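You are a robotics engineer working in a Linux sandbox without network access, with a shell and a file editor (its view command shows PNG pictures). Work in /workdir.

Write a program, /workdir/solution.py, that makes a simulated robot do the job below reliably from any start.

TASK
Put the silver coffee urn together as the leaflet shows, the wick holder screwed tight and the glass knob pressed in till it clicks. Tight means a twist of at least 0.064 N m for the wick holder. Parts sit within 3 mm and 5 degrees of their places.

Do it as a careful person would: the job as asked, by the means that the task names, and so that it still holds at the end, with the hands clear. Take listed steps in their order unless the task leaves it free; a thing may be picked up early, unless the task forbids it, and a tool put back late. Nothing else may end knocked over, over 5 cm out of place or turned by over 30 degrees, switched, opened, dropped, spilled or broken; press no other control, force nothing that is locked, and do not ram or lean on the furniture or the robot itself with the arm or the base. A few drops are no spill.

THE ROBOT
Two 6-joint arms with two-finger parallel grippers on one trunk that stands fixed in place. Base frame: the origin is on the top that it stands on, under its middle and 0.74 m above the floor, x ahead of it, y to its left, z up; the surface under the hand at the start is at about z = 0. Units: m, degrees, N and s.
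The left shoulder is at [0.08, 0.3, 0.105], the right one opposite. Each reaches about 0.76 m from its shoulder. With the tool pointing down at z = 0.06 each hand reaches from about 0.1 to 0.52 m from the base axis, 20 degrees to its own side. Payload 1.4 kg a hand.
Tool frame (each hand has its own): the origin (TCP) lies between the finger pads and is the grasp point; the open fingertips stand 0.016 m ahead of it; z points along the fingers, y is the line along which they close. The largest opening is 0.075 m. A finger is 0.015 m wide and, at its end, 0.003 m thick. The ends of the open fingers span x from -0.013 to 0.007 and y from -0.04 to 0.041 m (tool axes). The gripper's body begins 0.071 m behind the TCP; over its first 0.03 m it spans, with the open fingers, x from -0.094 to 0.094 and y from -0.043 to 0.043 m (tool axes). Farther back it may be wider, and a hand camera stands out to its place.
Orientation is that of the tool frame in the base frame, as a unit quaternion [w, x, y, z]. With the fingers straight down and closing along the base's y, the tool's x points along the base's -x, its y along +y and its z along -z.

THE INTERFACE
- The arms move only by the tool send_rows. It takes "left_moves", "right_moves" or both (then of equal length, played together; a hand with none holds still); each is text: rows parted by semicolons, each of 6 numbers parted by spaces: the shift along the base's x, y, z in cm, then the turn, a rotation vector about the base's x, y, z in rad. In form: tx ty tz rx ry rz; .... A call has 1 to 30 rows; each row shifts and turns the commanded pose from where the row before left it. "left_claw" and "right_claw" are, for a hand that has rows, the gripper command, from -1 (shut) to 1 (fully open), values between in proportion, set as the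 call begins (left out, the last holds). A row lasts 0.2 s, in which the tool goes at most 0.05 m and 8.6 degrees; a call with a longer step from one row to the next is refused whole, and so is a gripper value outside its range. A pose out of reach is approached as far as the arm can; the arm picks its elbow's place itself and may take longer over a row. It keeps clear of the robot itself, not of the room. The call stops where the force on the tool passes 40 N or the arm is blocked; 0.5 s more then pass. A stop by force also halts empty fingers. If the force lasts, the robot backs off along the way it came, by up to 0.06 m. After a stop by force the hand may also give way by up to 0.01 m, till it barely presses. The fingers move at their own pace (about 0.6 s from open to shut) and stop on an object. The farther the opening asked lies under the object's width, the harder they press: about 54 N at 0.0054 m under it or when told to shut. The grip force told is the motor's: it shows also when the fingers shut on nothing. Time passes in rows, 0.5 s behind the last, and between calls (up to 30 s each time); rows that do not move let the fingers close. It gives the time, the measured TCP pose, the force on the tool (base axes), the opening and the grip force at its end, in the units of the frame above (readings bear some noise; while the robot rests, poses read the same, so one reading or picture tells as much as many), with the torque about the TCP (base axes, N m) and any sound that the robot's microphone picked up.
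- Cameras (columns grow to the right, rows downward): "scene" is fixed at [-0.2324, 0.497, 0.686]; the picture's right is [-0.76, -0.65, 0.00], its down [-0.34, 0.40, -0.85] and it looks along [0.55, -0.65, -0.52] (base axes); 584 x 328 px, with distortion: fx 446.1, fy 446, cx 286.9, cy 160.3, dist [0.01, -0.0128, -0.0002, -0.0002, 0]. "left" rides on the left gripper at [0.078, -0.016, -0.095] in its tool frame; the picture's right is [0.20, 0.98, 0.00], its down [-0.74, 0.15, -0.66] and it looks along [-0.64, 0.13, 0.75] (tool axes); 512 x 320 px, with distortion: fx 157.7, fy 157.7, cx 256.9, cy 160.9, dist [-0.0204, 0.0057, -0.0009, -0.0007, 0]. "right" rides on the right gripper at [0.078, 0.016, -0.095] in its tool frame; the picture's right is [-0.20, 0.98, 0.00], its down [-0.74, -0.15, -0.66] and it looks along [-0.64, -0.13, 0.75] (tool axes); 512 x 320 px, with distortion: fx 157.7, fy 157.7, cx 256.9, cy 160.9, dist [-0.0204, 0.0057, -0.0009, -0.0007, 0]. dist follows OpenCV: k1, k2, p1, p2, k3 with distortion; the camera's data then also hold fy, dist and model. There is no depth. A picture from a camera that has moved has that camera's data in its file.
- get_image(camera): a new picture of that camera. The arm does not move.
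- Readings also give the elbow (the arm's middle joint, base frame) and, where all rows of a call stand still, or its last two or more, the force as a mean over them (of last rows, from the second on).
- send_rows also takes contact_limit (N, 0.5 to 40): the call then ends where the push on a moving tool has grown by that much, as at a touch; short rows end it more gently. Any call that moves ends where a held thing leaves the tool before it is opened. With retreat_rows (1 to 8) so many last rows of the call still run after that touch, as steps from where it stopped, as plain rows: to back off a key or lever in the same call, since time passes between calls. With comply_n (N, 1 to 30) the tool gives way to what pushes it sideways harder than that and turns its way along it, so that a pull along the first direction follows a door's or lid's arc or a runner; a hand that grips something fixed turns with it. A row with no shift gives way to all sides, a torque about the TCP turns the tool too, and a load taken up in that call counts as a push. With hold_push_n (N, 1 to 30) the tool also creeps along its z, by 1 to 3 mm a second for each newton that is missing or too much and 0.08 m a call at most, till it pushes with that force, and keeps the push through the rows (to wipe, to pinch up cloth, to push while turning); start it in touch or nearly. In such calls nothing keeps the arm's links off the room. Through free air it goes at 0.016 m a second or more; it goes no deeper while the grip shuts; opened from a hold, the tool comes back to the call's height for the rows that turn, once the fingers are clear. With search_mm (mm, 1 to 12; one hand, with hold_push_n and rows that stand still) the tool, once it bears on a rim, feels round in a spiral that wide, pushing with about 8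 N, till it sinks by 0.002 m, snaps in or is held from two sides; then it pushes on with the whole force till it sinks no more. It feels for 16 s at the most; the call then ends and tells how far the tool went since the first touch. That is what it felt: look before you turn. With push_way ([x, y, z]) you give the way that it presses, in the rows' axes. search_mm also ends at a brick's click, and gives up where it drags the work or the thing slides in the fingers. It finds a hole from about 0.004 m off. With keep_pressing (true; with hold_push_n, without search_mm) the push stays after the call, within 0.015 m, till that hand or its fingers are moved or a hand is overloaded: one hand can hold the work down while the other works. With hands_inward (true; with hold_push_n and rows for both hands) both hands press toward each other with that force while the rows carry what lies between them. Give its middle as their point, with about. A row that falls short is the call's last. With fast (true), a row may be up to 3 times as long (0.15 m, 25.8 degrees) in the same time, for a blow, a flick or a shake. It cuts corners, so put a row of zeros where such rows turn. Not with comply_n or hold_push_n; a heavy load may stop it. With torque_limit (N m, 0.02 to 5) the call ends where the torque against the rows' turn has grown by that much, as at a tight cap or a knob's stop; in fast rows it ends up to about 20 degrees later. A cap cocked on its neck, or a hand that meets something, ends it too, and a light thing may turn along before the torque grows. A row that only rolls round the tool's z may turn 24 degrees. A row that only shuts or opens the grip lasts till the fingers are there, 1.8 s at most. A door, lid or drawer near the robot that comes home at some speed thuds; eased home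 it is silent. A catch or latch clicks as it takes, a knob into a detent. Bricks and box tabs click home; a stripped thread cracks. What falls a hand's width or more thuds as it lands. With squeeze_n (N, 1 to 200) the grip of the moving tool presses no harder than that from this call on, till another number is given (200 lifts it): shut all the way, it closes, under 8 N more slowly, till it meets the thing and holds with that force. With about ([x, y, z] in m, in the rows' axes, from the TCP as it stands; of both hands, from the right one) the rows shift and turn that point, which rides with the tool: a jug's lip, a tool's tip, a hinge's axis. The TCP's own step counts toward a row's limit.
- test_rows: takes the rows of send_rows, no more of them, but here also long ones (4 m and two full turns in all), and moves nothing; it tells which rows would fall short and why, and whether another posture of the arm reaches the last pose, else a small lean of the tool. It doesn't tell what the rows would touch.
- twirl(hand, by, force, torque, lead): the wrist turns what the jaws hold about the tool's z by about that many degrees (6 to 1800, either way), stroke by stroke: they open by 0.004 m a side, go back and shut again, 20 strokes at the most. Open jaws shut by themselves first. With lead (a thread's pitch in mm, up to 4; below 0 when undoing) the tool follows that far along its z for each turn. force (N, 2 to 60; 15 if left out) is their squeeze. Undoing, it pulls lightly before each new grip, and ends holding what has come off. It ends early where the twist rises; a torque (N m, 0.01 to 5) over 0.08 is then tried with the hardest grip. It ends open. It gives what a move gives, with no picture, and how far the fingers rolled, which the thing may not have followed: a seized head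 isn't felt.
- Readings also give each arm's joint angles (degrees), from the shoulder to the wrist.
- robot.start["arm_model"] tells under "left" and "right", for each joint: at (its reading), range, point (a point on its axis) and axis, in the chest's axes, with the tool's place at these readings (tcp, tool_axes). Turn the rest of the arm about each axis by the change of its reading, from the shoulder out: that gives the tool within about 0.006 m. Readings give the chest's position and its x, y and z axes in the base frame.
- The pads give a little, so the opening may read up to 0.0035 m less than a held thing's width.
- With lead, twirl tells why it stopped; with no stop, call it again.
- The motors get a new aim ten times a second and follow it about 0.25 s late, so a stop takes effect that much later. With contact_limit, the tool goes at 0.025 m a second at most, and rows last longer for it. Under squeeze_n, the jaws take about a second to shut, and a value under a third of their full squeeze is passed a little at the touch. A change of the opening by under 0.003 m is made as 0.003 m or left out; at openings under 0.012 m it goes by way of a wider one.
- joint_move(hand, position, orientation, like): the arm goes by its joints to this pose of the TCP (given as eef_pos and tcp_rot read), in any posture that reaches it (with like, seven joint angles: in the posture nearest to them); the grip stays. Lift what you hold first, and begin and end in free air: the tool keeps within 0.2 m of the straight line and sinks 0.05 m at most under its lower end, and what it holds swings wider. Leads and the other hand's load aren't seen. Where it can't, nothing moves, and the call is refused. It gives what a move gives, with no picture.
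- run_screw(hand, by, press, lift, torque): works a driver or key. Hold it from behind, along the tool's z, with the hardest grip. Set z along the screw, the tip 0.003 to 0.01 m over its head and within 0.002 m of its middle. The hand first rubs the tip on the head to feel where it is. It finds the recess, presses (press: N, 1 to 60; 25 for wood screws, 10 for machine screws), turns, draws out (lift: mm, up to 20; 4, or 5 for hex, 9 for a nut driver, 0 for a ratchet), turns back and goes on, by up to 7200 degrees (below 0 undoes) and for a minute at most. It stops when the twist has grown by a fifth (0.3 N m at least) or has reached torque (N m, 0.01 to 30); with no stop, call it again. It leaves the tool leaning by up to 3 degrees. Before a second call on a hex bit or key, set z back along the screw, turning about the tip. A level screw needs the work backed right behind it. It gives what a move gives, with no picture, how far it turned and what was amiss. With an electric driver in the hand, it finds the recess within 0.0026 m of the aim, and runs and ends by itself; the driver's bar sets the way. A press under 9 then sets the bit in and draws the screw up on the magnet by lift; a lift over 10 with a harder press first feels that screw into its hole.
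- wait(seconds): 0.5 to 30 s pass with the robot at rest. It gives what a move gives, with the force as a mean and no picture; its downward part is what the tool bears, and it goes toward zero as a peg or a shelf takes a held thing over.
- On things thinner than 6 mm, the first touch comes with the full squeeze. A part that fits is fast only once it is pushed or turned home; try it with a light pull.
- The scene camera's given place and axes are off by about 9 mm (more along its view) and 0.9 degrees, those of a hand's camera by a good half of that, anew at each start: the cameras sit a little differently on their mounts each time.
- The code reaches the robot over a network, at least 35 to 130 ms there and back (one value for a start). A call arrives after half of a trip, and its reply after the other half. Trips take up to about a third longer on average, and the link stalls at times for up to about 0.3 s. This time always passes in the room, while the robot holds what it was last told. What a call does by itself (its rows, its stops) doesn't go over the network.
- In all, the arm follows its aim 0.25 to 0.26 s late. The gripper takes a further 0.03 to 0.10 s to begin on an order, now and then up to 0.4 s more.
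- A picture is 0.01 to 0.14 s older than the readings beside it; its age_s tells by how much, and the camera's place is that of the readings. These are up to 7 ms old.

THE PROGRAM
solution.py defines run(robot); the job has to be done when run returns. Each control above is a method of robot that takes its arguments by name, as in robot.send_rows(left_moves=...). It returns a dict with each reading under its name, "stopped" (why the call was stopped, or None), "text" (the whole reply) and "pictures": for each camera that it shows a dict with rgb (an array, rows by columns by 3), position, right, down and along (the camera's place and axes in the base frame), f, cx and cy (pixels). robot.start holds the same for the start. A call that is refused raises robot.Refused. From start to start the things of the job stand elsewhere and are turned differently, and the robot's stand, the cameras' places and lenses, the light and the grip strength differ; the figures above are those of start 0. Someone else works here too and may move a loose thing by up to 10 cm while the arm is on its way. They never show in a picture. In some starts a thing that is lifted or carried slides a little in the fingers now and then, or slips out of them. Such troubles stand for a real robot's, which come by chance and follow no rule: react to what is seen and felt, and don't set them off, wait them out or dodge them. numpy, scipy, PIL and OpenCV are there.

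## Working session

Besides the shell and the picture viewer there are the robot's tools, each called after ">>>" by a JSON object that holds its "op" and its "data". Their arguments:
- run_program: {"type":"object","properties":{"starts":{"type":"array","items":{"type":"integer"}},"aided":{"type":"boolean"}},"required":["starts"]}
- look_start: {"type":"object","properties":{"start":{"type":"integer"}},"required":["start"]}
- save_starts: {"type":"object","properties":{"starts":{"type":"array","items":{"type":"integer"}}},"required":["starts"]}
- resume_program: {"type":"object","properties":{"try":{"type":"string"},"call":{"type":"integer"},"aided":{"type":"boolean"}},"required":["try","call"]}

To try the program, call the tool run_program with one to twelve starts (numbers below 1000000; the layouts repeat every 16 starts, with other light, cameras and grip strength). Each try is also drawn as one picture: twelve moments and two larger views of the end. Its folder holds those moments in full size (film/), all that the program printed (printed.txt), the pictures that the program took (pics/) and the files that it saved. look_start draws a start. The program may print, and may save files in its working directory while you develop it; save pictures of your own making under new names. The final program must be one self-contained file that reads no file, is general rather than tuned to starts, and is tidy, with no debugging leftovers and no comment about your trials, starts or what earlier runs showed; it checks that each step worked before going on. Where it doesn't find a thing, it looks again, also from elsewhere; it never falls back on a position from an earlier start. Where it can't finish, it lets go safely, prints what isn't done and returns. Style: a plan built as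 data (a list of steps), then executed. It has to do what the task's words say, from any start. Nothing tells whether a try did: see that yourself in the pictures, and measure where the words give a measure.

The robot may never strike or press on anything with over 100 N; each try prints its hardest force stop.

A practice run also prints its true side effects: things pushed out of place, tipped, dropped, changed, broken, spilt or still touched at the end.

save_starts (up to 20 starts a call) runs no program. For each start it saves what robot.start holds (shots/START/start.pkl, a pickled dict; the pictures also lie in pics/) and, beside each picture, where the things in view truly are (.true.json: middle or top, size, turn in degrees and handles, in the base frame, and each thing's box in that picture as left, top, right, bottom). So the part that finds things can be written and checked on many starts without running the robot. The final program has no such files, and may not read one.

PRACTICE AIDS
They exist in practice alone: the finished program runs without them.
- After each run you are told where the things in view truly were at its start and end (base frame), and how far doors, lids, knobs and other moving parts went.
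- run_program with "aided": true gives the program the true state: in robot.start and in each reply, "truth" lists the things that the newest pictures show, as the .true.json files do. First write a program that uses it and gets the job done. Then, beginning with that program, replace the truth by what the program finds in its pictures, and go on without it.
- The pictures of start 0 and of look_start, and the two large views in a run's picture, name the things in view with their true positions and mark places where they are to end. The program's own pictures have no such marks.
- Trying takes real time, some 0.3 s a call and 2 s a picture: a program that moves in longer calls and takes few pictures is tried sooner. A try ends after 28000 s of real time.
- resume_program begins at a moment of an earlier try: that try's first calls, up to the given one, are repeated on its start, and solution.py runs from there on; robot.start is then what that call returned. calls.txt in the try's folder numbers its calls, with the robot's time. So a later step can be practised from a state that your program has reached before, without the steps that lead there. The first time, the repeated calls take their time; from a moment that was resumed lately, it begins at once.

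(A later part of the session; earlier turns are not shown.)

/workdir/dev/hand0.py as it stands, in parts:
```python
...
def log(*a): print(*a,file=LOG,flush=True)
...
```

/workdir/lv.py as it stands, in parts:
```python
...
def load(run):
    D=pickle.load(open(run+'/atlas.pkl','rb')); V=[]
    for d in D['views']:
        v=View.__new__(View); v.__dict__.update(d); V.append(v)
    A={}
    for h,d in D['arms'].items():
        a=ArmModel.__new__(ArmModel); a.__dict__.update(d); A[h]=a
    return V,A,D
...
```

```bash
cd /workdir && cat dev/grip.py dev/shapes.py dev/fit.py dev/scan.py
```

```text
from calib import *  #DEV

# ------------------------------------------------------------ gripper shape
FINGER_SECTIONS = np.array([[16, -6, 6, 2.5], [8, -12, 7, 3], [-10, -22, 7, 5.5], [-52, -60, 9, 22], [-72, -85, 10, 24]]) / 1000
PALM = np.array([[x, y, z] for x, y in ((-0.094, -0.045), (-0.094, 0.045), (0.012, -0.045), (0.012, 0.045), (0.029, -0.033), (0.029, 0.033))
                 for z in (-0.071, -0.101)])


def finger_corners(width, side):
    """Corners of the finger's cross-sections, from the tip up, in the tool's frame."""
    return np.array([[[x, side * (width / 2 + y), z] for x in (far, near) for y in (0, thick)]
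                     for z, far, near, thick in FINGER_SECTIONS])


def gripper_mask(view):
    mask, to_camera = np.zeros(view.rgb.shape[:2], np.uint8), inverse(view.arm.mount)
    solids = [PALM] + [corners[k:k + 2].reshape(-1, 3) for corners in (finger_corners(view.width, -1), finger_corners(view.width, 1))
                       for k in range(len(FINGER_SECTIONS) - 1)]
    for solid in solids:
        cv2.fillConvexPoly(mask, cv2.convexHull(np.int32(16 * view.pixels(apply(to_camera, solid)))), 1, shift=4)
    return cv2.dilate(mask, cv2.getStructuringElement(cv2.MORPH_ELLIPSE, (7, 7))) > 0
from grip import *  #DEV

# -------------------------------------------------------------- part shapes
# Half sections (radius, height, and how well the corner shows as a line), in mm, anticlockwise.
SECTIONS = {
    "plinth": [[(0, 0, 0), (60.6, 0, 0), (61.3, 5.1, 1), (59.2, 8, 0), (43.3, 8, 0), (43.3, 11.8, 1), (41.4, 14, 1), (25.1, 14, 1),
                (23.1, 11.8, 1), (23, 8, 0), (0, 8, 0)]],
    "burner": [[(0, 0, 0), (22.4, 0, 0), (22.3, 16.6, 0.5), (20.2, 18.7, 0), (5, 20.7, 0), (4.7, 30, 0.5), (0, 30, 0)]],
    "wick holder": [[(0, 0, 0), (13, 0, 0), (13.1, 10, 1), (4.5, 13, 0), (4.5, 16, 0), (3.8, 16, 0), (3.8, 20.7, 0), (0, 21, 0)]],
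    "stand": [[(44.2, 0, 0), (49.4, 0, 0), (49, 5.3, 1), (43.8, 5.5, 1)],
              [(30.3, 49, 0), (35.4, 49.3, 0), (36, 62, 1), (32, 62, 0.5), (30.5, 59.5, 1)]],
    "pot": [[(0, 0, 0), (29.8, 0, 0), (30, 5, 0), (35.7, 5, 0), (41.4, 22, 0), (42, 77, 0), (43.5, 78.3, 0), (42.9, 80, 0),
             (42.9, 86.7, 1), (39.7, 86.6, 1), (39.8, 18, 0), (30, 12, 0), (18.8, 3, 1), (0, 3, 0)]],
    "stem": [[(0, 0, 0), (17.3, 0.7, 0), (18, 3, 1), (2.6, 11, 0), (2.6, 37.5, 0), (8.4, 37.8, 0), (9, 40, 1), (2.6, 40, 0),
              (2.6, 87, 0), (1.1, 90, 0), (0, 90, 0)]],
    "basket": [[(3, 0, 0), (29.7, 0, 0), (30, 32, 1), (28.1, 32, 1), (28, 2, 0), (6.4, 2, 0), (6.5, 32, 1), (3.1, 32, 1)]],
    "spreader": [[(3, 0, 0), (30.8, 0, 0), (31.1, 3, 1), (6.5, 3, 0), (6.5, 13, 1), (3, 13, 1)]],
    "lid": [[(0, 0, 0), (38.7, 0, 0), (39, 4, 0), (43, 4.2, 0), (43.5, 6.8, 1), (13.2, 22.2, 0), (13.4, 32.8, 1), (9.9, 32.8, 1),
             (9.5, 24, 0), (0, 24, 0)]],
    "knob": [[(0, 0, 0), (8.2, 0, 0), (8.5, 5, 0), (12.2, 6.5, 0), (13.3, 13, 0), (12.8, 20.4, 0), (8.5, 24.8, 0), (0, 26, 0)]],
}


class Shape:
    """A solid of revolution about z, made of sections that each stand at their own height."""

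    def __init__(self, *levels):
        loops = [np.array(loop, float) * (0.001, 0.001, 1) + (0, height, 0) for name, height in levels for loop in SECTIONS[name]]
        self.corner, self.marked = np.vstack(loops)[:, :2], np.vstack(loops)[:, 2]
        self.side = np.vstack([np.roll(loop, -1, 0) - loop for loop in loops])[:, :2]
        self.length = np.linalg.norm(self.side, axis=1)
        self.normal = self.side[:, ::-1] * (1, -1) / self.length[:, None]
        before = np.concatenate([np.roll(block, 1) for block in np.split(np.arange(len(self.side)), np.cumsum([len(l) for l in loops])[:-1])])
        self.normal_before = self.normal[before]
        self.convex = np.sum(self.normal_before * self.side, 1) < 0
        self.real = self.corner[:, 0] + np.abs(self.side[:, 0]) > 0
        self.radius, self.height = self.corner.max(0)
        self.middle = np.array([0, 0, self.height / 2])

    def blocks(self, points, eye):
        """Which of the lines from points to an eye (both in the shape's frame) pass through the solid."""
        ray = (eye - points)[:, None, :]
        corner, side, (nr, nz) = self.corner[self.real], self.side[self.real], self.normal[self.real].T
        p = points[:, None, :]
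        level, climb = nr * corner[:, 0] + nz * (corner[:, 1] - p[..., 2]), nz * ray[..., 2]
        a = nr**2 * np.sum(ray[..., :2]**2, -1) - climb**2
        b = nr**2 * np.sum(ray[..., :2] * p[..., :2], -1) + level * climb
        c = nr**2 * np.sum(p[..., :2]**2, -1) - level**2
        root = np.sqrt(np.maximum(b * b - a * c, 0))
        t = (-b + np.stack([root, -root])) / np.where(np.abs(a) < 1e-14, 1e-14, a)
        hit = p + t[..., None] * ray
        dr, dz = np.hypot(hit[..., 0], hit[..., 1]) - corner[:, 0], hit[..., 2] - corner[:, 1]
        along = (dr * side[:, 0] + dz * side[:, 1]) / np.sum(side**2, 1)
        return np.any((t > 0) & (t < 1) & (along >= 0) & (along <= 1) & (np.abs(dr * nr + dz * nz) < 1e-5), (0, 2))

    def edges(self, eye, spacing):
        """Points, tangents and weights of the outline and of the marked corners that an eye sees."""
        range_, bearing = np.hypot(eye[0], eye[1]), np.arctan2(eye[1], eye[0])
        rings = np.flatnonzero((self.corner[:, 0] > 0.002) & (self.convex | (self.marked > 0)))
        counts = np.maximum(2 * np.pi * self.corner[rings, 0] / spacing, 8).astype(int)
        ring = np.repeat(rings, counts)
        turn = np.concatenate([(np.arange(n) + 0.5) * 2 * np.pi / n for n in counts])
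        sight = np.column_stack([range_ * np.cos(turn), np.full(len(turn), eye[2])]) - self.corner[ring]
        front, front_before = np.sum(sight * self.normal[ring], 1) > 0, np.sum(sight * self.normal_before[ring], 1) > 0
        weight = np.where(front != front_before, 1.0 * self.convex[ring], self.marked[ring] * front)
        lift = self.normal[ring] + self.normal_before[ring]

        nr, nz = self.normal.T
        grazing = (nr * self.corner[:, 0] - nz * (eye[2] - self.corner[:, 1])) / np.where(np.abs(nr * range_) < 1e-9, 1e-9, nr * range_)
        walls = np.flatnonzero((np.abs(grazing) < 0.97) & (nr > 0.01) & self.real)
        counts = np.rint(self.length[walls] / spacing).astype(int)
        wall = np.tile(np.repeat(walls, counts), 2)
        share = np.tile(np.concatenate([np.zeros(0)] + [(np.arange(n) + 0.5) / n for n in counts]), 2)
        wall_turn = np.arccos(grazing[wall]) * np.repeat([1, -1], len(wall) // 2)

        turn = bearing + np.r_[turn, wall_turn]
        out = np.column_stack([np.cos(turn), np.sin(turn)])

        def spun(flat):
            return np.column_stack([out * flat[:, :1], flat[:, 1]])
        points = spun(np.vstack([self.corner[ring], self.corner[wall] + share[:, None] * self.side[wall]]))
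        tangents = spun(np.vstack([0 * lift, self.side[wall] / self.length[wall, None]]))
        tangents[:len(ring), :2] = out[:len(ring), ::-1] * (-1, 1)
        weight = np.r_[weight, np.ones(len(wall))]
        keep = np.flatnonzero(weight > 0)
        keep = keep[~self.blocks((points + 0.0003 * spun(np.vstack([lift, self.normal[wall]])))[keep], eye)]
        self.source = np.r_[ring, wall][keep], np.r_[0 * ring, share][keep], out[keep]  #DEV
        return points[keep], tangents[keep], weight[keep]


SHAPES = {name: Shape((name, 0.0)) for name in SECTIONS}
from shapes import *  #DEV

# ------------------------------------------------------------- pose fitting
def prepare(view):
    """Adds the gripper's mask and the colour gradients, in units of what counts as a clear edge."""
    view.hidden = gripper_mask(view)
    smooth = cv2.GaussianBlur(view.rgb.astype(np.float32), (0, 0), 0.6)
    dx, dy = cv2.Scharr(smooth, -1, 1, 0) / 32, cv2.Scharr(smooth, -1, 0, 1) / 32
    tensor = np.dstack([(dx * dx).sum(2), (dx * dy).sum(2), (dy * dy).sum(2)])
    grain = np.percentile(tensor[..., 0] + tensor[..., 2], 30)
    view.tensor = tensor / np.float32(9 * grain + 25)
    return view


def edge_strength(view, pixels, normals):
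    """How strongly the colour changes across, rather than along, a line through the pixels."""
    xx, xy, yy = np.moveaxis(cv2.remap(view.tensor, pixels.astype(np.float32), None, cv2.INTER_CUBIC), -1, 0)
    nx, ny = normals[..., 0], normals[..., 1]
    across = xx * nx * nx + 2 * xy * nx * ny + yy * ny * ny
    return np.sqrt(np.maximum(across - 3 * (xx + yy - across), 0))


def outline(shape, pose, view, eye, screens=()):
    """Edge points of a shape that a camera at eye can see; screens are other solids in the base frame."""
    local = apply(inverse(pose), eye[:3, 3])
    points, tangents, weight = shape.edges(local, 2.5 * np.linalg.norm(local - shape.middle) / view.focal[0])
    ahead = apply(inverse(eye) @ pose, points)
    keep = view.sees(view.pixels(ahead), 3) & (ahead[:, 2] > 0.02)
    for other, place in screens:
        to_other = inverse(place) @ view.pose
        sight, centre = unit(ahead.mean(0)) if keep.any() else UP, apply(inverse(to_other), other.middle)
        if keep.any() and np.linalg.norm(np.cross(sight, centre)) < 2 * (other.radius + other.height + shape.radius):
            keep[keep] = ~other.blocks(apply(to_other, ahead[keep]), to_other[:3, 3])
    outline.keep = keep  #DEV
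    return points[keep], tangents[keep], weight[keep]


def match_edges(view, to_camera, points, tangents, reach):
    """For each model point: the edge's normal in the picture, the way (px) to the best edge near it, and its merit."""
    ahead = apply(to_camera, points)
    pixels = view.pixels(ahead)
    run = view.pixels(ahead + 1e-5 * tangents @ to_camera[:3, :3].T) - pixels
    normals = run[:, ::-1] * (1, -1) / (np.linalg.norm(run, axis=1, keepdims=True) + 1e-12)
    steps = np.arange(-np.ceil(5 * reach) - 1, np.ceil(5 * reach) + 2) / 2
    probes = pixels[:, None] + steps[:, None] * normals[:, None]
    strength = edge_strength(view, probes, normals[:, None]) * view.sees(probes, 0)
    left, mid, right = strength[:, :-2], strength[:, 1:-1], strength[:, 2:]
    way = steps[1:-1] + 0.25 * (left - right) / np.minimum(left - 2 * mid + right, -1e-6)
    merit = np.where((mid > left) & (mid >= right), mid**2 / (1 + mid**2) * np.exp(-0.5 * np.minimum((way / reach)**2, 50)), 0)
    rows, best = np.arange(len(points)), merit.argmax(1)
    return normals, np.clip(way[rows, best], steps[0], steps[-1]), merit[rows, best]


class Fit:
    """A shape's pose, drawn to the edges in some views and held back by a prior."""

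    def __init__(self, shape, pose, views, spread, screens=(), held=False, reaches=(2.5, 1.8, 1.2, 0.9, 0.7, 0.7)):
        eyes = [view.arm.mount if held else view.pose for view in views]
        firmness = np.diag(np.asarray(spread, float)**-2.0) if np.ndim(spread) == 1 else spread
        self.pose, drift = pose, np.zeros(6)
        for k, reach in enumerate(reaches):
            if k % 3 == 0:
                outlines = [outline(shape, self.pose, view, eye, screens) for view, eye in zip(views, eyes)]
            centre = apply(self.pose, shape.middle)
            self.info, pull = firmness.copy(), -firmness @ drift
            self.merits, self.sizes = np.zeros(len(views)), np.zeros(len(views))
            for i, (view, eye, (points, tangents, weight)) in enumerate(zip(views, eyes, outlines)):
                if len(points) < 6:
                    continue
                normals, way, merit = match_edges(view, inverse(eye) @ self.pose, points, tangents, reach)
                placed = apply(self.pose, points)
                ahead = apply(inverse(eye), placed)
                slope = np.column_stack([normals, -np.sum(normals * ahead[:, :2], 1) / ahead[:, 2]]) * view.focal[0] / ahead[:, 2:]
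                slope = slope @ eye[:3, :3].T
                slope = np.hstack([slope, np.cross(placed - centre, slope)])
                trust = weight * merit / (reach + 0.3)**2
                self.info += slope.T @ (slope * trust[:, None])
                pull += slope.T @ (trust * way)
                self.merits[i], self.sizes[i] = weight @ merit, weight.sum()
            step = np.linalg.solve(self.info, pull)
            drift += step
            self.pose = frame(from_rotvec(step[3:]), centre + step[:3]) @ frame(None, -centre) @ self.pose
        self.score = self.merits.sum() / (self.sizes.sum() + 10)
from fit import *  #DEV

# ------------------------------------------------------------ finding parts
BOARD = 0.008
DIRECTIONS, BRASS, COOL = 8, 8, 9
TINTS = {"burner": (BRASS, 0.012, 0.012), "wick holder": (BRASS, 0.006, 0.009), "knob": (COOL, 0.014, 0.007)}
TILE, GRID = 0.075, 0.0025


def clue_maps(view):
    """Undistorted maps of the lines in each direction, of brass and of cool colour."""
    if not hasattr(view, "clues"):
        grid = np.dstack(np.meshgrid(np.arange(view.size[0]), np.arange(view.size[1])))
        pixels = view.pixels(np.dstack([(grid - view.middle) / view.focal, np.ones(grid.shape[:2])])).astype(np.float32)
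        usable = np.float32(view.sees(pixels))
        maps = []
        for angle in np.arange(DIRECTIONS) * np.pi / DIRECTIONS:
            strength = edge_strength(view, pixels, np.float32([np.cos(angle), np.sin(angle)]))
            line = usable * strength**2 / (1 + strength**2)
            maps.append(cv2.GaussianBlur(line, (0, 0), 0.8) - 0.9 * cv2.GaussianBlur(line, (0, 0), 4))
        red, green, blue = np.moveaxis(cv2.remap(cv2.GaussianBlur(view.rgb.astype(np.float32), (0, 0), 1), pixels, None, cv2.INTER_LINEAR), -1, 0)
        total = red + green + blue + 30
        maps += [np.clip(((green - blue) / total - 0.1) / 0.06, 0, 1), np.clip(((blue - red) / total + 0.1) / 0.07, 0, 1)]
        view.clues, view.usable = np.float16(np.array(maps) * usable), usable
    return view.clues, view.usable


def gather(view, points, layers, shifts):
    """The clues under the points, and whether they are in sight, for each shift of them all."""
    clues, usable = clue_maps(view)
    lens = np.array([[view.focal[0], 0, view.middle[0] + 0.5], [0, view.focal[1], view.middle[1] + 0.5], [0, 0, 1]]) @ view.pose[:3, :3].T
    u, v, w = np.float32(lens @ (points - view.pose[:3, 3]).T)[:, None, :] + np.float32(lens @ shifts.T)[:, :, None]
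    w = 1 / np.maximum(w, 0.01)
    index = np.clip(v * w, 0, view.size[1] - 1).astype(np.int32) * view.size[0] + np.clip(u * w, 0, view.size[0] - 1).astype(np.int32)
    return clues.take(index + layers * usable.size).astype(np.float32), usable.take(index)


def tint_score(name, pose, views, shifts=np.zeros((1, 3))):
    """How far the part's colour is found inside it, and not around it."""
    if name not in TINTS:
        return np.ones(len(shifts))
    layer, height, radius = TINTS[name]
    circle = np.array([rot("z", angle)[0] for angle in range(0, 360, 45)])
    inside = apply(pose, radius * circle + height * UP)
    around = apply(pose, height * UP) + (SHAPES[name].radius + 0.009) * circle
    found, seen = np.sum([gather(view, np.vstack([inside, around]), layer, shifts) for view in views], 0).reshape(2, -1, 2, 8).sum(3)
    return np.maximum((found / (seen + 2)) @ (1, -1), 0)


def best_views(views, point, count, limit=0.42):
    """The views that see a point from nearest by and most from above."""
    def cost(view):
        sight = view.pose[:3, 3] - point
        halo = view.project(point + 0.025 * np.vstack([np.eye(3)[:2], -np.eye(3)[:2], 0 * UP]))
        return np.linalg.norm(sight) * (1.4 - 0.4 * unit(sight)[2]) / max(view.sees(halo).mean(), 0.01)**0.7
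    return [view for price, _, view in sorted((cost(v), k, v) for k, v in enumerate(views))[:count] if price < limit]


def scan(name, rest, tiles):
    """Likely poses of a part, best first: the pose rest, shifted over tiles given as (middle, views)."""
    shape, found = SHAPES[name], []
    steps = np.arange(-TILE / 2, TILE / 2, GRID)
    shifts = np.array([[x, y, 0] for x in steps for y in steps])
    for middle, views in tiles:
        pose = frame(None, (*middle, 0)) @ rest
        tint = tint_score(name, pose, views, shifts)
        if tint.max() < 0.25:
            continue
        total, count = np.zeros(len(shifts)), np.full(len(shifts), 40.0)
        for view in views:
            points, tangents, _ = shape.edges(apply(inverse(pose), view.pose[:3, 3]), shape.radius / 8)
            every = max(1, len(points) // 50)
            points, tangents = apply(pose, points[::every]), tangents[::every] @ pose[:3, :3].T
            run = view.project(points + 1e-4 * tangents) - view.project(points)
            layers = np.rint(np.arctan2(-run[:, 0], run[:, 1]) / np.pi * DIRECTIONS).astype(np.int32) % DIRECTIONS
            clues, seen = gather(view, points, layers, shifts)
            total, count = total + clues.sum(1), count + seen.sum(1)
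        score = (total / count + 0.1 * (name in TINTS)) * tint
        found.append((score.max(), frame(None, shifts[score.argmax()]) @ pose))
    return sorted(found, key=lambda item: -item[0])


def tiles_over(views, low, high):
    middles = [(x, y) for x in np.arange(low[0] + TILE / 2, high[0] + TILE / 2, TILE) for y in np.arange(low[1] + TILE / 2, high[1] + TILE / 2, TILE)]
    tiles = [(middle, best_views(views, np.r_[middle, 0.02], 4)) for middle in middles]
    return [tile for tile in tiles if tile[1]]
```

```bash
cd /workdir && cat dev/hand0.py dev/e5.py && cat off.py t11.py vis.py mk.sh showlog.py
```

```text
from atlas import *  #DEV
import pickle
np.set_printoptions(precision=4,suppress=True,linewidth=200)
LOG=open('log.txt','w')
def log(*a): print(*a,file=LOG,flush=True)
WIDEST=0.075
class Rig:
    def __init__(s,robot):
        s.robot=robot; s.reading=robot.start; s.atlas=Atlas(robot.start); s.hands={h:Hand(s,h) for h in SIDE}
        s.truth={t['name']:t for t in robot.start.get('truth',[])}
    def take(s,r):
        s.reading=r
        for h in s.hands.values(): h.update()
        for t in r.get('truth',[]): s.truth[t['name']]=t
        return r
    def c(s,n): return np.array(s.truth[n]['centre'])
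    def save(s):
        s.atlas.sift=None
        for v in s.atlas.views: v.codes=None
        pickle.dump(dict(views=[vars(v) for v in s.atlas.views],arms={h:vars(a) for h,a in s.atlas.arms.items()},points=s.atlas.points,seen=s.atlas.seen),open('atlas.pkl','wb'))
class Hand:
    def __init__(s,rig,name):
        s.rig=rig;s.name=name;s.model=rig.atlas.arms[name]; s.load=NO_LOAD
        s.motors=motor_angles(rig.reading,name); s.aim=s.motors.copy(); s.flank=np.zeros(6)
    def update(s):
        q=motor_angles(s.rig.reading,s.name); d=q-s.motors
        s.flank=np.clip(s.flank+np.where(abs(d)>0.08,d/0.14,0),-1,1); s.motors=q
    def get(s,k): return s.rig.reading[s.name+'_'+k]
    @property
    def joints(s): return s.motors+s.model.bend(gravity_torques(s.name,s.motors,s.load),s.flank)
    @property
    def tool(s): return forward(s.name,s.joints)
    def send(s,aims,**kw):
        poses=[forward(s.name,q) for q in [s.aim]+list(aims)]
        rows=';'.join(' '.join('%.5f'%v for v in pose_gap(b,a)*np.repeat([100,1],3)) for a,b in zip(poses,poses[1:]))
        if 'width' in kw: kw[s.name+'_claw']=kw.pop('width')/WIDEST*2-1
        r=s.rig.take(s.rig.robot.send_rows(**{s.name+'_moves':rows},**kw)); s.aim=np.array(aims[-1])
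        lag=s.aim-s.motors
        if r['stopped'] or abs(lag).max()>1.5:
            log('  resync',r['stopped'],lag,[ (k,r[k]) for k in r if 'reach' in k]); s.aim=s.motors.copy()
        snd=[(k,v) for k,v in r.items() if 'sound' in k]
        if snd: log('  SOUND',snd)
        return r
    def motors_for(s,q): return q-s.model.bend(gravity_torques(s.name,q,s.load),np.zeros(6))
    def go(s,T,straight=True,step=0.03,**kw):
        q1=solve_joints(s.name,T)
        if joint_margin(s.name,T)<0: log('UNREACH',T[:3,3],q1); return None
        T0=s.tool;g=pose_gap(T,T0); n=int(max(1,np.ceil(np.linalg.norm(g[:3])/step),np.ceil(np.linalg.norm(g[3:])/0.11)))
        P=[frame(from_rotvec(g[3:]*k/n)@T0[:3,:3],T0[:3,3]+g[:3]*k/n) for k in range(1,n+1)]
        if straight and min(joint_margin(s.name,p) for p in P)>0: Q=[solve_joints(s.name,p) for p in P]
        else:
            n=int(n*1.5+abs(q1-s.joints).max()/12); Q=[s.joints+(q1-s.joints)*k/n for k in range(1,n+1)]
        for i in range(0,len(Q),30):
            r=s.send([s.motors_for(q) for q in Q[i:i+30]],**kw)
            if r['stopped']: break
        return r
    def settle(s,T,tol=0.0006,tries=12):
        for i in range(tries):
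            e=pose_gap(T,s.tool)
            if np.linalg.norm(e[:2])<tol and abs(e[2])<2*tol: break
            d=solve_joints(s.name,T)-s.joints
            s.send([s.aim+0.7*d])
        log('  settle',i,pose_gap(s.tool,T)[:3]*1000)
    def grip(s,w,**kw):
        r=s.send([s.aim],width=w,**kw); log('  grip',w,s.get('grip_width'),s.get('grasp_force')); return r
    def look(s,tag='',adjust=True):
        r=s.rig.robot.get_image(camera=s.name); v=View(r['pictures'][s.name]); v.tag=tag; v.truth=r.get('truth'); v.width=s.get('grip_width')
        for t in r.get('truth',[]): s.rig.truth[t['name']]=t
        v.other={h:(a.motors.copy(),a.flank.copy(),a.get('grip_width')) for h,a in s.rig.hands.items()}
        m=np.zeros(v.rgb.shape[:2],np.uint8)
        cv2.fillPoly(m,[np.array([[205,125],[310,125],[400,215],[385,265],[365,320],[150,320],[125,255]])],1)
        s.rig.atlas.add(v,s.name,s.motors.copy(),s.flank.copy(),s.load,m>0)
        if adjust: s.rig.atlas.adjust()
        log('pic',len(s.rig.atlas.views)-1,tag); return v
    def heading(s,p):
        d=np.asarray(p)-arm_base(s.name); return np.degrees(np.arctan2(d[1],d[0]))
    def polar(s,az,r,z,turn=0,pitch=0):
        az=-az*SIDE[s.name]; turn=-turn*SIDE[s.name]
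        p=arm_base(s.name)+rot('z',az)@[r,0,0]; p[2]=z
        return frame(tool_axes(az+turn,pitch),p)
SWEEP=[(0,0.26,0.155,0,0),(25,0.27,0.155,-30,0),(50,0.27,0.155,0,0),(60,0.30,0.2,-40,25),(45,0.18,0.15,35,0),(20,0.2,0.2,0,22),(5,0.17,0.15,-45,0),(-5,0.28,0.2,45,35),
       (-25,0.18,0.15,30,0),(-45,0.27,0.155,0,0),(-60,0.28,0.21,20,45),(-70,0.26,0.16,-10,5)]
def calibrate(rig,names=('left','right')):
    for n in names:
        h=rig.hands[n]
        for p in SWEEP:
            h.go(h.polar(*p),straight=False); h.look('sweep',False)
        rig.atlas.adjust((20,10,10,5,5,3,2),afresh=True); rig.atlas.adjust((3,2,1,.7,.5,.5,.5),afresh=True)
        p=h.model.params; log(n,np.median(rig.atlas.miss),len(rig.atlas.miss),p)
SWEEP=[(0,0.30,0.155,0,6,0),(-20,0.29,0.16,20,8,0),(-25,0.20,0.165,10,3,0),(0,0.18,0.165,0,3,0),(25,0.18,0.165,0,3,0),(50,0.19,0.165,-5,3,0),(55,0.29,0.16,-15,8,0),(28,0.30,0.16,0,8,0),
(28,0.30,0.20,-25,25,0),(50,0.32,0.22,-45,35,10),(55,0.26,0.26,-35,42,-20),(30,0.24,0.28,-10,42,-25),(5,0.23,0.25,25,35,-10),(-15,0.26,0.22,40,35,15),(-5,0.32,0.2,25,50,30),(10,0.31,0.28,0,55,10),(35,0.34,0.2,-15,55,-15),(20,0.26,0.18,10,25,20)]
def polar(s,az,r,z,turn=0,pitch=0,roll=0):
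    k=-SIDE[s.name]; p=arm_base(s.name)+rot('z',az*k)@[r,0,0]; p[2]=z
    return frame(tool_axes((az+turn)*k,pitch)@rot('z',roll*k),p)
def run(robot):
    rig=Rig(robot); REC=[]
    for n in SIDE:
        h=rig.hands[n]
        T=h.tool.copy(); T[2,3]=0.14; h.go(T@frame(rot('y',-4)),straight=False,width=0.0) if joint_margin(n,T@frame(rot('y',-4)))>0 else None
        h.go(polar(h,-SIDE[n]*h.heading(T[:3,3]),0.28,0.16,0,6),straight=False,width=0.075)
        for p in SWEEP+([(-45,0.2,0.165,0,3,0),(-40,0.29,0.16,-10,8,0),(-65,0.29,0.16,20,8,0)] if n=='right' and robot.start['right_eef_pos'][1]<-0.5 else []):
            r=h.go(polar(h,*p),straight=False)
            if 'leant' in r['text']: log('LEANT',n,p)
            g=robot.get_image(camera=n)
            REC.append(dict(hand=n,pic=g['pictures'][n],truth=g.get('truth'),motors=h.motors.copy(),flank=h.flank.copy(),width=h.get('grip_width'),tag=str(p),other={k:a.motors.copy() for k,a in rig.hands.items()}))
        h.go(polar(h,-20,0.2,0.17,0,5),straight=False)
    pickle.dump(dict(start={k:v for k,v in robot.start.items()},rec=REC),open('rec.pkl','wb'))
import sys,time,pickle; sys.path.insert(0,'/workdir/dev')
from grip import *
import calib
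from showlog import grid,label
np.set_printoptions(precision=3,suppress=True,linewidth=220)
def loadrec(run):
    D=pickle.load(open(run+'/rec.pkl','rb')); arms={h:ArmModel(h,D['start']) for h in SIDE}; V=[]
    for l in D['rec']:
        v=View(l['pic'],arms[l['hand']],l['motors'],l['flank'],l.get('load',NO_LOAD),l['width']); v.truth=l['truth']; v.tag=l['tag']; v.rec=l; V.append(v)
    return arms,V,D
def loadlog(run,start):
    L=[l for l in pickle.load(open(run+'/log.pkl','rb')) if l['cam']!='scene']
    st=pickle.load(open(f'shots/{start}/start.pkl','rb')); arms={h:ArmModel(h,st) for h in SIDE}; last={h:joints_of(st,h) for h in SIDE}; V=[]
    for l in L:
        h=l['cam']; q=motor_angles(l['reading'],h); v=View(l['pic'],arms[h],q,np.clip((q-last[h])/0.3,-1,1),NO_LOAD,l['reading'][h+'_grip_width']); last[h]=q
        v.tag=l['tag']; v.truth=l.get('truth'); V.append(v)
    return arms,V
def automask(V):
    for h in SIDE:
        S=[v for v in V if v.arm.name==h]
        if not S: continue
        G=np.array([cv2.cvtColor(v.rgb,cv2.COLOR_RGB2GRAY) for v in S])
        m=(np.percentile(G,85,axis=0)<85).astype(np.uint8); m[:120]=0; m=cv2.dilate(m,np.ones((5,5),np.uint8))>0
        for v in S: v.hidden=m
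def report(arms,V):
    C=np.linalg.inv(calibrate.info); sd=np.sqrt(np.diag(C)); w=len(ARM_PRIOR)
    for k,a in enumerate(arms.values()):
        for p in (a.params,sd[k*w:(k+1)*w]): print(a.name[0],p[OFFSET].round(2),(p[MOUNT][:3]*1000).round(1),np.degrees(p[MOUNT][3:]).round(2),p[SAG].round(2),(p[FOOT][:3]*1000).round(1),np.degrees(p[FOOT][3:5]).round(2))
    print('slack',np.std([v.slack for v in V],0),'miss px',np.median(abs(calibrate.miss))*158)
def truths(V):
    T={}
    for v in V:
        for t in v.truth or []: T[t['name']]=t
    return T
if __name__=='__main__':
    for run in sys.argv[1:]:
        arms,V=(loadrec(run)[:2] if '003' not in run else loadlog(run,3)); [setattr(v,'hidden',gripper_mask(v)) for v in V]; t=time.time()
        print(run,calibrate(list(arms.values()),V),len(calibrate.miss),time.time()-t); report(arms,V)
        #print(np.bincount(calibrate.ends[abs(calibrate.miss)<0.003].ravel()))
        pickle.dump((arms,V),open(run+'/cal.pkl','wb'))
from vis import *
from scan import *
import glob
for run in sorted(glob.glob('runs/00[78]_*')):
    arms,V=pickle.load(open(f'{run}/cal.pkl','rb')); T=truths(V); t0=time.time(); [prepare(v) for v in V]
    tiles=tiles_over(V,(0.08,-0.75),(0.5,0.55)); t1=time.time()
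    R=sorted([(s,p,z) for z in (-.008,-.003,.003,.008) for s,p in scan('plinth',frame(None,(0,0,z)),tiles)[:2]],key=lambda r:-r[0])
    f=Fit(SHAPES['plinth'],R[0][1],best_views(V,R[0][1][:3,3],6),FREE); z0=f.pose[2,3]
    off=f.pose[:3,3]-T['urn plinth']['centre']; print(run,len(tiles),'plinth',np.round([r[0] for r in R[:6]],2),round(f.score,2),off[:2]*1000,round(z0*1000,1),round(tilt(f.pose),1),round(time.time()-t1,1))
    out=''
    for n in list(SECTIONS)[1:]:
        R=scan(n,frame(None,(0,0,z0+BOARD)),tiles); c=np.array(T[NAME[n]]['centre'])[:2]+off[:2]-[0,.0155*(n=='pot')]; good=[];bad=[]
        for k,(s,p) in enumerate(R[:5]):
            W=best_views(V,apply(p,SHAPES[n].middle),5,.5)
            if not W: continue
            f=Fit(SHAPES[n],p,W,FREE); (good if np.linalg.norm(apply(f.pose,SHAPES[n].middle)[:2]-c)<0.015 else bad).append((round(f.score*100),round(s*100),k,round(tilt(f.pose))))
        out+=f"  {n[:4]}{'*%d'%T[NAME[n]]['tilt'] if T[NAME[n]]['tilt'] else ''} {max(good) if good else None}/{max(bad)[:2] if bad else ''}".replace(', ',',')
    print(out,round(time.time()-t0))
from off import *
from fit import *
NAME={'plinth':'urn plinth','burner':'spirit burner','wick holder':'wick holder','stand':'urn stand','pot':'urn pot','stem':'pump stem','basket':'coffee basket','spreader':'spreader plate','lid':'urn lid','knob':'glass knob'}
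def draw(v,items,size=300,text='',zoom=1.25,dots=True):
    """items: (shape,pose,eye or None)"""
    sh,pose,eye=items[0]; eye=v.pose if eye is None else eye
    c=apply(inverse(eye)@pose,sh.middle); p=v.pixels(c); h=max(12,zoom*np.hypot(sh.radius,sh.height/2)*v.focal[0]/max(c[2],.03)); s=size/(2*h)
    A=np.array([[-s,0,size/2+s*p[0]],[0,-s,size/2+s*p[1]]])
    im=cv2.warpAffine((255*(v.rgb/255.)**.8).astype(np.uint8),A,(size,size),flags=cv2.INTER_CUBIC)
    for sh,pose,eye in items if dots else []:
        eye=v.pose if eye is None else eye
        P,T,w=outline(sh,pose,v,eye)
        if len(P)==0: continue
        n,way,m=match_edges(v,inverse(eye)@pose,P,T,0.8)
        for q,mm in zip(v.pixels(apply(inverse(eye)@pose,P))@A[:,:2].T+A[:,2],m): cv2.circle(im,tuple(np.int32(q*8)),8,(int(255*(1-mm)),int(255*min(1,mm*1.5)),0),-1,cv2.LINE_AA,3)
    return label(im,text)
def near(V,c,d=0.3,n=8): return sorted([v for v in V if v.sees(v.project(c)) and np.linalg.norm(v.pose[:3,3]-c)<d],key=lambda v:np.linalg.norm(v.pose[:3,3]-c))[:n]
def tilt(P): return np.degrees(np.arccos(np.clip(P[2,2],-1,1)))
FREE=[.01,.01,.01,.2,.2,.2]
#!/bin/bash
# usage: mk.sh mod1 mod2 ... -> solution.py
cd /workdir/dev; for m in "$@"; do grep -v '#DEV$' $m.py; done > /workdir/solution.py
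python3 -m py_compile /workdir/solution.py
import sys,pickle,numpy as np,cv2
def grid(ims,cols,out='/workdir/v/a.png'):
    h=max(i.shape[0] for i in ims);w=max(i.shape[1] for i in ims);cols=min(cols,len(ims))
    W=np.zeros((h*((len(ims)+cols-1)//cols),w*cols,3),np.uint8)
    for k,i in enumerate(ims): W[(k//cols)*h:(k//cols)*h+i.shape[0],(k%cols)*w:(k%cols)*w+i.shape[1]]=i
    cv2.imwrite(out,W[...,::-1])
def label(im,t):
    im=np.ascontiguousarray(im); cv2.putText(im,t,(3,12),0,0.42,(255,255,0),1,cv2.LINE_AA); return im
if __name__=='__main__':
    import argparse
    a=argparse.ArgumentParser();a.add_argument('f');a.add_argument('i',nargs='+',type=int);a.add_argument('-c',type=int,default=3);a.add_argument('-s',type=float,default=1);a.add_argument('-k');a.add_argument('-o',default='/workdir/v/a.png')
    a=a.parse_args();L=pickle.load(open(a.f,'rb'));ims=[]
    for i in a.i:
        im=L[i]['pic']['rgb']
        if a.k: x0,y0,x1,y1=map(int,a.k.split(','));im=im[y0:y1,x0:x1]
        if L[i]['cam']!='scene': im=im[::-1,::-1]
        ims.append(label(cv2.resize(im,None,fx=a.s,fy=a.s,interpolation=cv2.INTER_CUBIC),f"{i} {L[i]['tag']}"))
    grid(ims,a.c,a.o)
```

```bash
cd /workdir && ls start0/pics shots runs && cat start0/pics/000_scene.true.json 2>/dev/null | head -c 3000; ls shots/1/ shots/1/pics; cat shots/1/pics/*scene*.true.json | head -c 5000
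```

```text
runs:
002_start3
003_start3
004_start3
004_start6
005_start3
006_start3
007_start16
007_start21
007_start22
007_start28
008_start17
008_start23
008_start25
008_start26
008_start29
008_start30

shots:
0
1
10
11
12
13
14
15
2
3
4
5
6
7
8
9

start0/pics:
000_left.json
000_left.png
000_right.json
000_right.png
000_scene.json
000_scene.png
shots/1/:
pics
start.pkl

shots/1/pics:
000_left.json
000_left.png
000_left.true.json
000_right.json
000_right.png
000_right.true.json
000_scene.json
000_scene.png
000_scene.true.json
{"time_s": 0.0, "things": [{"name": "urn plinth", "centre": [0.328, 0.085, 0.007], "size": [0.124, 0.124, 0.014], "yaw": 3.0, "tilt": 0, "foot_top_z": [0.0, 0.014], "box": [312, 135, 365, 175]}, {"name": "spirit burner", "centre": [0.228, 0.255, 0.023], "size": [0.045, 0.045, 0.03], "yaw": 95.0, "tilt": 0, "foot_top_z": [0.008, 0.038], "box": [248, 128, 267, 146]}, {"name": "urn stand", "centre": [0.193, 0.436, 0.036], "size": [0.1, 0.1, 0.062], "yaw": -33.0, "tilt": 6, "foot_top_z": [-0.001, 0.072], "box": [178, 88, 218, 119]}, {"name": "urn pot", "centre": [0.36, 0.336, 0.052], "size": [0.142, 0.119, 0.088], "yaw": -180.0, "tilt": 0, "foot_top_z": [0.008, 0.096], "box": [255, 63, 294, 107]}, {"name": "pump stem", "centre": [0.395, -0.173, 0.053], "size": [0.036, 0.036, 0.09], "yaw": -54.0, "tilt": 0, "foot_top_z": [0.008, 0.098], "box": [443, 171, 465, 203]}, {"name": "coffee basket", "centre": [0.258, -0.053, 0.024], "size": [0.06, 0.06, 0.032], "yaw": -157.0, "tilt": 0, "foot_top_z": [0.008, 0.04], "box": [355, 184, 385, 216]}, {"name": "spreader plate", "centre": [0.296, -0.251, 0.015], "size": [0.062, 0.062, 0.013], "yaw": -16.0, "tilt": 0, "foot_top_z": [0.008, 0.021], "box": [445, 235, 476, 263]}, {"name": "urn lid", "centre": [0.355, -0.085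, 0.025], "size": [0.087, 0.087, 0.034], "yaw": -90.0, "tilt": 0, "foot_top_z": [0.008, 0.042], "box": [387, 169, 428, 201]}, {"name": "wick holder", "centre": [0.384, 0.244, 0.019], "size": [0.026, 0.026, 0.022], "yaw": -62.0, "tilt": 0, "foot_top_z": [0.008, 0.03], "box": [298, 102, 309, 112]}, {"name": "glass knob", "centre": [0.203, -0.239, 0.022], "size": [0.027, 0.027, 0.027], "yaw": 139.0, "tilt": 0, "foot_top_z": [0.008, 0.035], "box": [425, 266, 441, 282]}, {"name": "pot board", "centre": [0.305, 0.315, 0.004], "size": [0.24, 0.21, 0.008], "yaw": -90.0, "tilt": 0, "foot_top_z": [0.0, 0.008], "box": [213, 73, 324, 161]}, {"name": "folded t-shirt", "centre": [0.565, -0.36, 0.031], "size": [0.189, 0.229, 0.021], "yaw": 91.0, "tilt": 0, "foot_top_z": [0.021, 0.042], "box": [564, 196, 589, 242]}, {"name": "folded t-shirt", "centre": [0.555, -0.364, 0.01], "size": [0.189, 0.229, 0.021], "yaw": 89.0, "tilt": 0, "foot_top_z": [-0.002, 0.022], "box": [549, 227, 589, 253]}, {"name": "basket board", "centre": [0.305, -0.145, 0.004], "size": [0.24, 0.21, 0.008], "yaw": -90.0, "tilt": 0, "foot_top_z": [0.0, 0.008], "box": [342, 159, 489, 288]}, {"name": "sailboat t-shirt", "centre": [0.296, -0.497, 0.032], "corners": [[0.413, -0.45, 0.008], [0.34, -0.398, 0.002], [0.196, -0.568, 0.004], [0.245, -0.598, 0.004]], "top_z": 0.111, "own_corners": [[0.3, -0.576, 0.001], [0.292, -0.504, 0.001], [0.394, -0.448, 0.001], [0.219, -0.552, 0.001]], "lies_open": 0.21, "neck": [0.318, -0.413, 0.005], "box": [536, 269, 589, 329]}, {"name": "napkin holder", "centre": [0.558, 0.47, 0.011], "size": [0.24, 0.24, 0.022], "yaw": -90.0, "tilt": 0, "foot_top_z": [0.0, 0.022], "box": [230, 12, 341, 79]}]}
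```

View /workdir/start0/pics/000_scene.png

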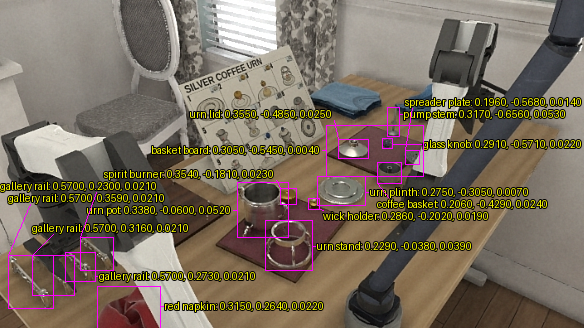

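```bash
cd /workdir && ls v | head -50; python3 - <<'E'
import pickle
L=pickle.load(open('runs/003_start3/log.pkl','rb'))
print([(i,l['tag']) for i,l in enumerate(L)])
E
cat runs/003_start3/printed.txt | tail -30; ls runs/003_start3 runs/002_start3
```

```text
a.png
b.png
c.png
m0.png
m1.png
[(0, 'urn pot 0'), (1, 'urn pot 25'), (2, 'urn pot 45'), (3, 'urn pot 60'), (4, 'urn stand 0'), (5, 'urn stand 0'), (6, 'urn stand 25'), (7, 'urn stand 45'), (8, 'urn stand 60'), (9, 'spirit burner 0'), (10, 'spirit burner 0'), (11, 'spirit burner 25'), (12, 'spirit burner 45'), (13, 'spirit burner 60'), (14, 'wick holder 0'), (15, 'wick holder 0'), (16, 'wick holder 25'), (17, 'wick holder 45'), (18, 'wick holder 60'), (19, 'urn plinth 0'), (20, 'urn plinth 0'), (21, 'urn plinth 25'), (22, 'urn plinth 45'), (23, 'urn plinth 60'), (24, 'leaflet'), (25, 'leaflet'), (26, 'leaflet'), (27, 'leaflet'), (28, 'leaflet'), (29, 'leaflet'), (30, 'coffee basket 0'), (31, 'coffee basket 0'), (32, 'coffee basket 25'), (33, 'coffee basket 45'), (34, 'coffee basket 60'), (35, 'urn lid 0'), (36, 'urn lid 25'), (37, 'urn lid 45'), (38, 'urn lid 60'), (39, 'glass knob 0'), (40, 'glass knob 0'), (41, 'glass knob 25'), (42, 'glass knob 45'), (43, 'glass knob 60'), (44, 'spreader plate 0'), (45, 'spreader plate 0'), (46, 'spreader plate 25'), (47, 'spreader plate 45'), (48, 'spreader plate 60'), (49, 'pump stem 0'), (50, 'pump stem 25'), (51, 'pump stem 45'), (52, 'pump stem 60'), (53, 'leaflet'), (54, 'leaflet'), (55, 'leaflet'), (56, 'leaflet'), (57, 'leaflet')]
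move right [ 0.3069 -0.1835  0.125 ] err [-0.3 -0.3 -4.2] [-0.7  1.   0. ] None [6.1, 2.6, 3.2] 0.075 85.4 []
pic 45 spreader plate 0
move right [ 0.3001 -0.1878  0.125 ] err [-0.8 -0.1  1.4] [-0.2  0.1 -0.3] None [3.2, 1.4, 2.4] 0.075 86.9 []
pic 46 spreader plate 25
move right [ 0.2922 -0.1915  0.125 ] err [-0.4  0.1  0. ] [ 0.1 -0.2  0.2] None [2.4, 2.7, 3.9] 0.075 88.2 []
pic 47 spreader plate 45
move right [ 0.2902 -0.1931  0.125 ] err [ 0.1 -1.7 -0.7] [-0.1 -0.1  0.1] None [0.4, 3.0, 2.7] 0.075 89.5 []
pic 48 spreader plate 60
move right [ 0.2903 -0.1948  0.17  ] err [-0.6  0.7 -0.6] [ 0.5 -0.3  0.2] None [-1.7, -0.9, -3.4] 0.075 91.6 []
UNREACH right [ 0.4352 -0.2287  0.1721] [ 10.9606  43.5989  32.7278 103.6734  -0.       1.7637]
move right [ 0.4261 -0.2289  0.1254] err [1.9 2.2 1.1] [0.  0.  0.2] None [-7.9, -0.5, -3.6] 0.075 93.2 []
pic 49 pump stem 0
move right [ 0.4184 -0.2312  0.134 ] err [ 0.8 -1.4 -1. ] [-0.2  0.6 -0.5] None [5.1, 1.5, 1.9] 0.075 94.7 []
pic 50 pump stem 25
move right [ 0.4098 -0.2329  0.125 ] err [-1.  -0.6 -0.2] [-0.3 -0.  -0. ] None [2.3, 1.3, 2.0] 0.075 96.2 []
pic 51 pump stem 45
move right [ 0.4075 -0.2338  0.125 ] err [0.  0.7 1.8] [ 0.  -0.1  0.1] None [5.7, 0.3, 3.0] 0.075 97.5 []
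pic 52 pump stem 60
move right [ 0.36   -0.2331  0.17  ] err [-2.9 -2.3 -2.5] [ 0.2 -0.6 -0. ] None [-0.9, -1.8, -2.0] 0.075 99.4 []
move right [ 0.45 -0.08  0.1 ] err [3.3 0.5 6.2] [ 0.2  0.5 -0.2] None [-3.1, -3.7, -0.4] 0.075 101.5 []
pic 53 leaflet
move right [ 0.48 -0.08  0.17] err [-1.3  0.9 -3.8] [ 0.  -0.  -0.3] None [-6.1, -3.3, -3.7] 0.075 102.8 []
pic 54 leaflet
move right [ 0.52 -0.08  0.25] err [0.  1.3 0.6] [-0.1 -0.3  0.2] None [-6.6, -4.1, -5.5] 0.075 104.3 []
pic 55 leaflet
move right [0.45 0.02 0.1 ] err [ 3.7 -0.3  3.3] [ 0.2  0.1 -0. ] None [-0.6, -1.6, 0.9] 0.075 106.5 []
pic 56 leaflet
move right [0.48 0.02 0.17] err [-4.3 -0.7 -1.8] [ 0.1 -0.2 -0.2] None [-6.2, -5.6, -2.9] 0.075 107.8 []
pic 57 leaflet
UNREACH right [0.52 0.02 0.25] None
runs/002_start3:
calls.txt
film
film.png
pics
printed.txt
solution.py

runs/003_start3:
C.pkl
atlas.pkl
cal.pkl
calls.txt
film
film.png
log.pkl
pics
printed.txt
sfm.pkl
solution.py
```

```bash
cd /workdir && python3 showlog.py runs/003_start3/log.pkl 25 28 54 57 -c 2 -s 2
```

```text
(no output)
```

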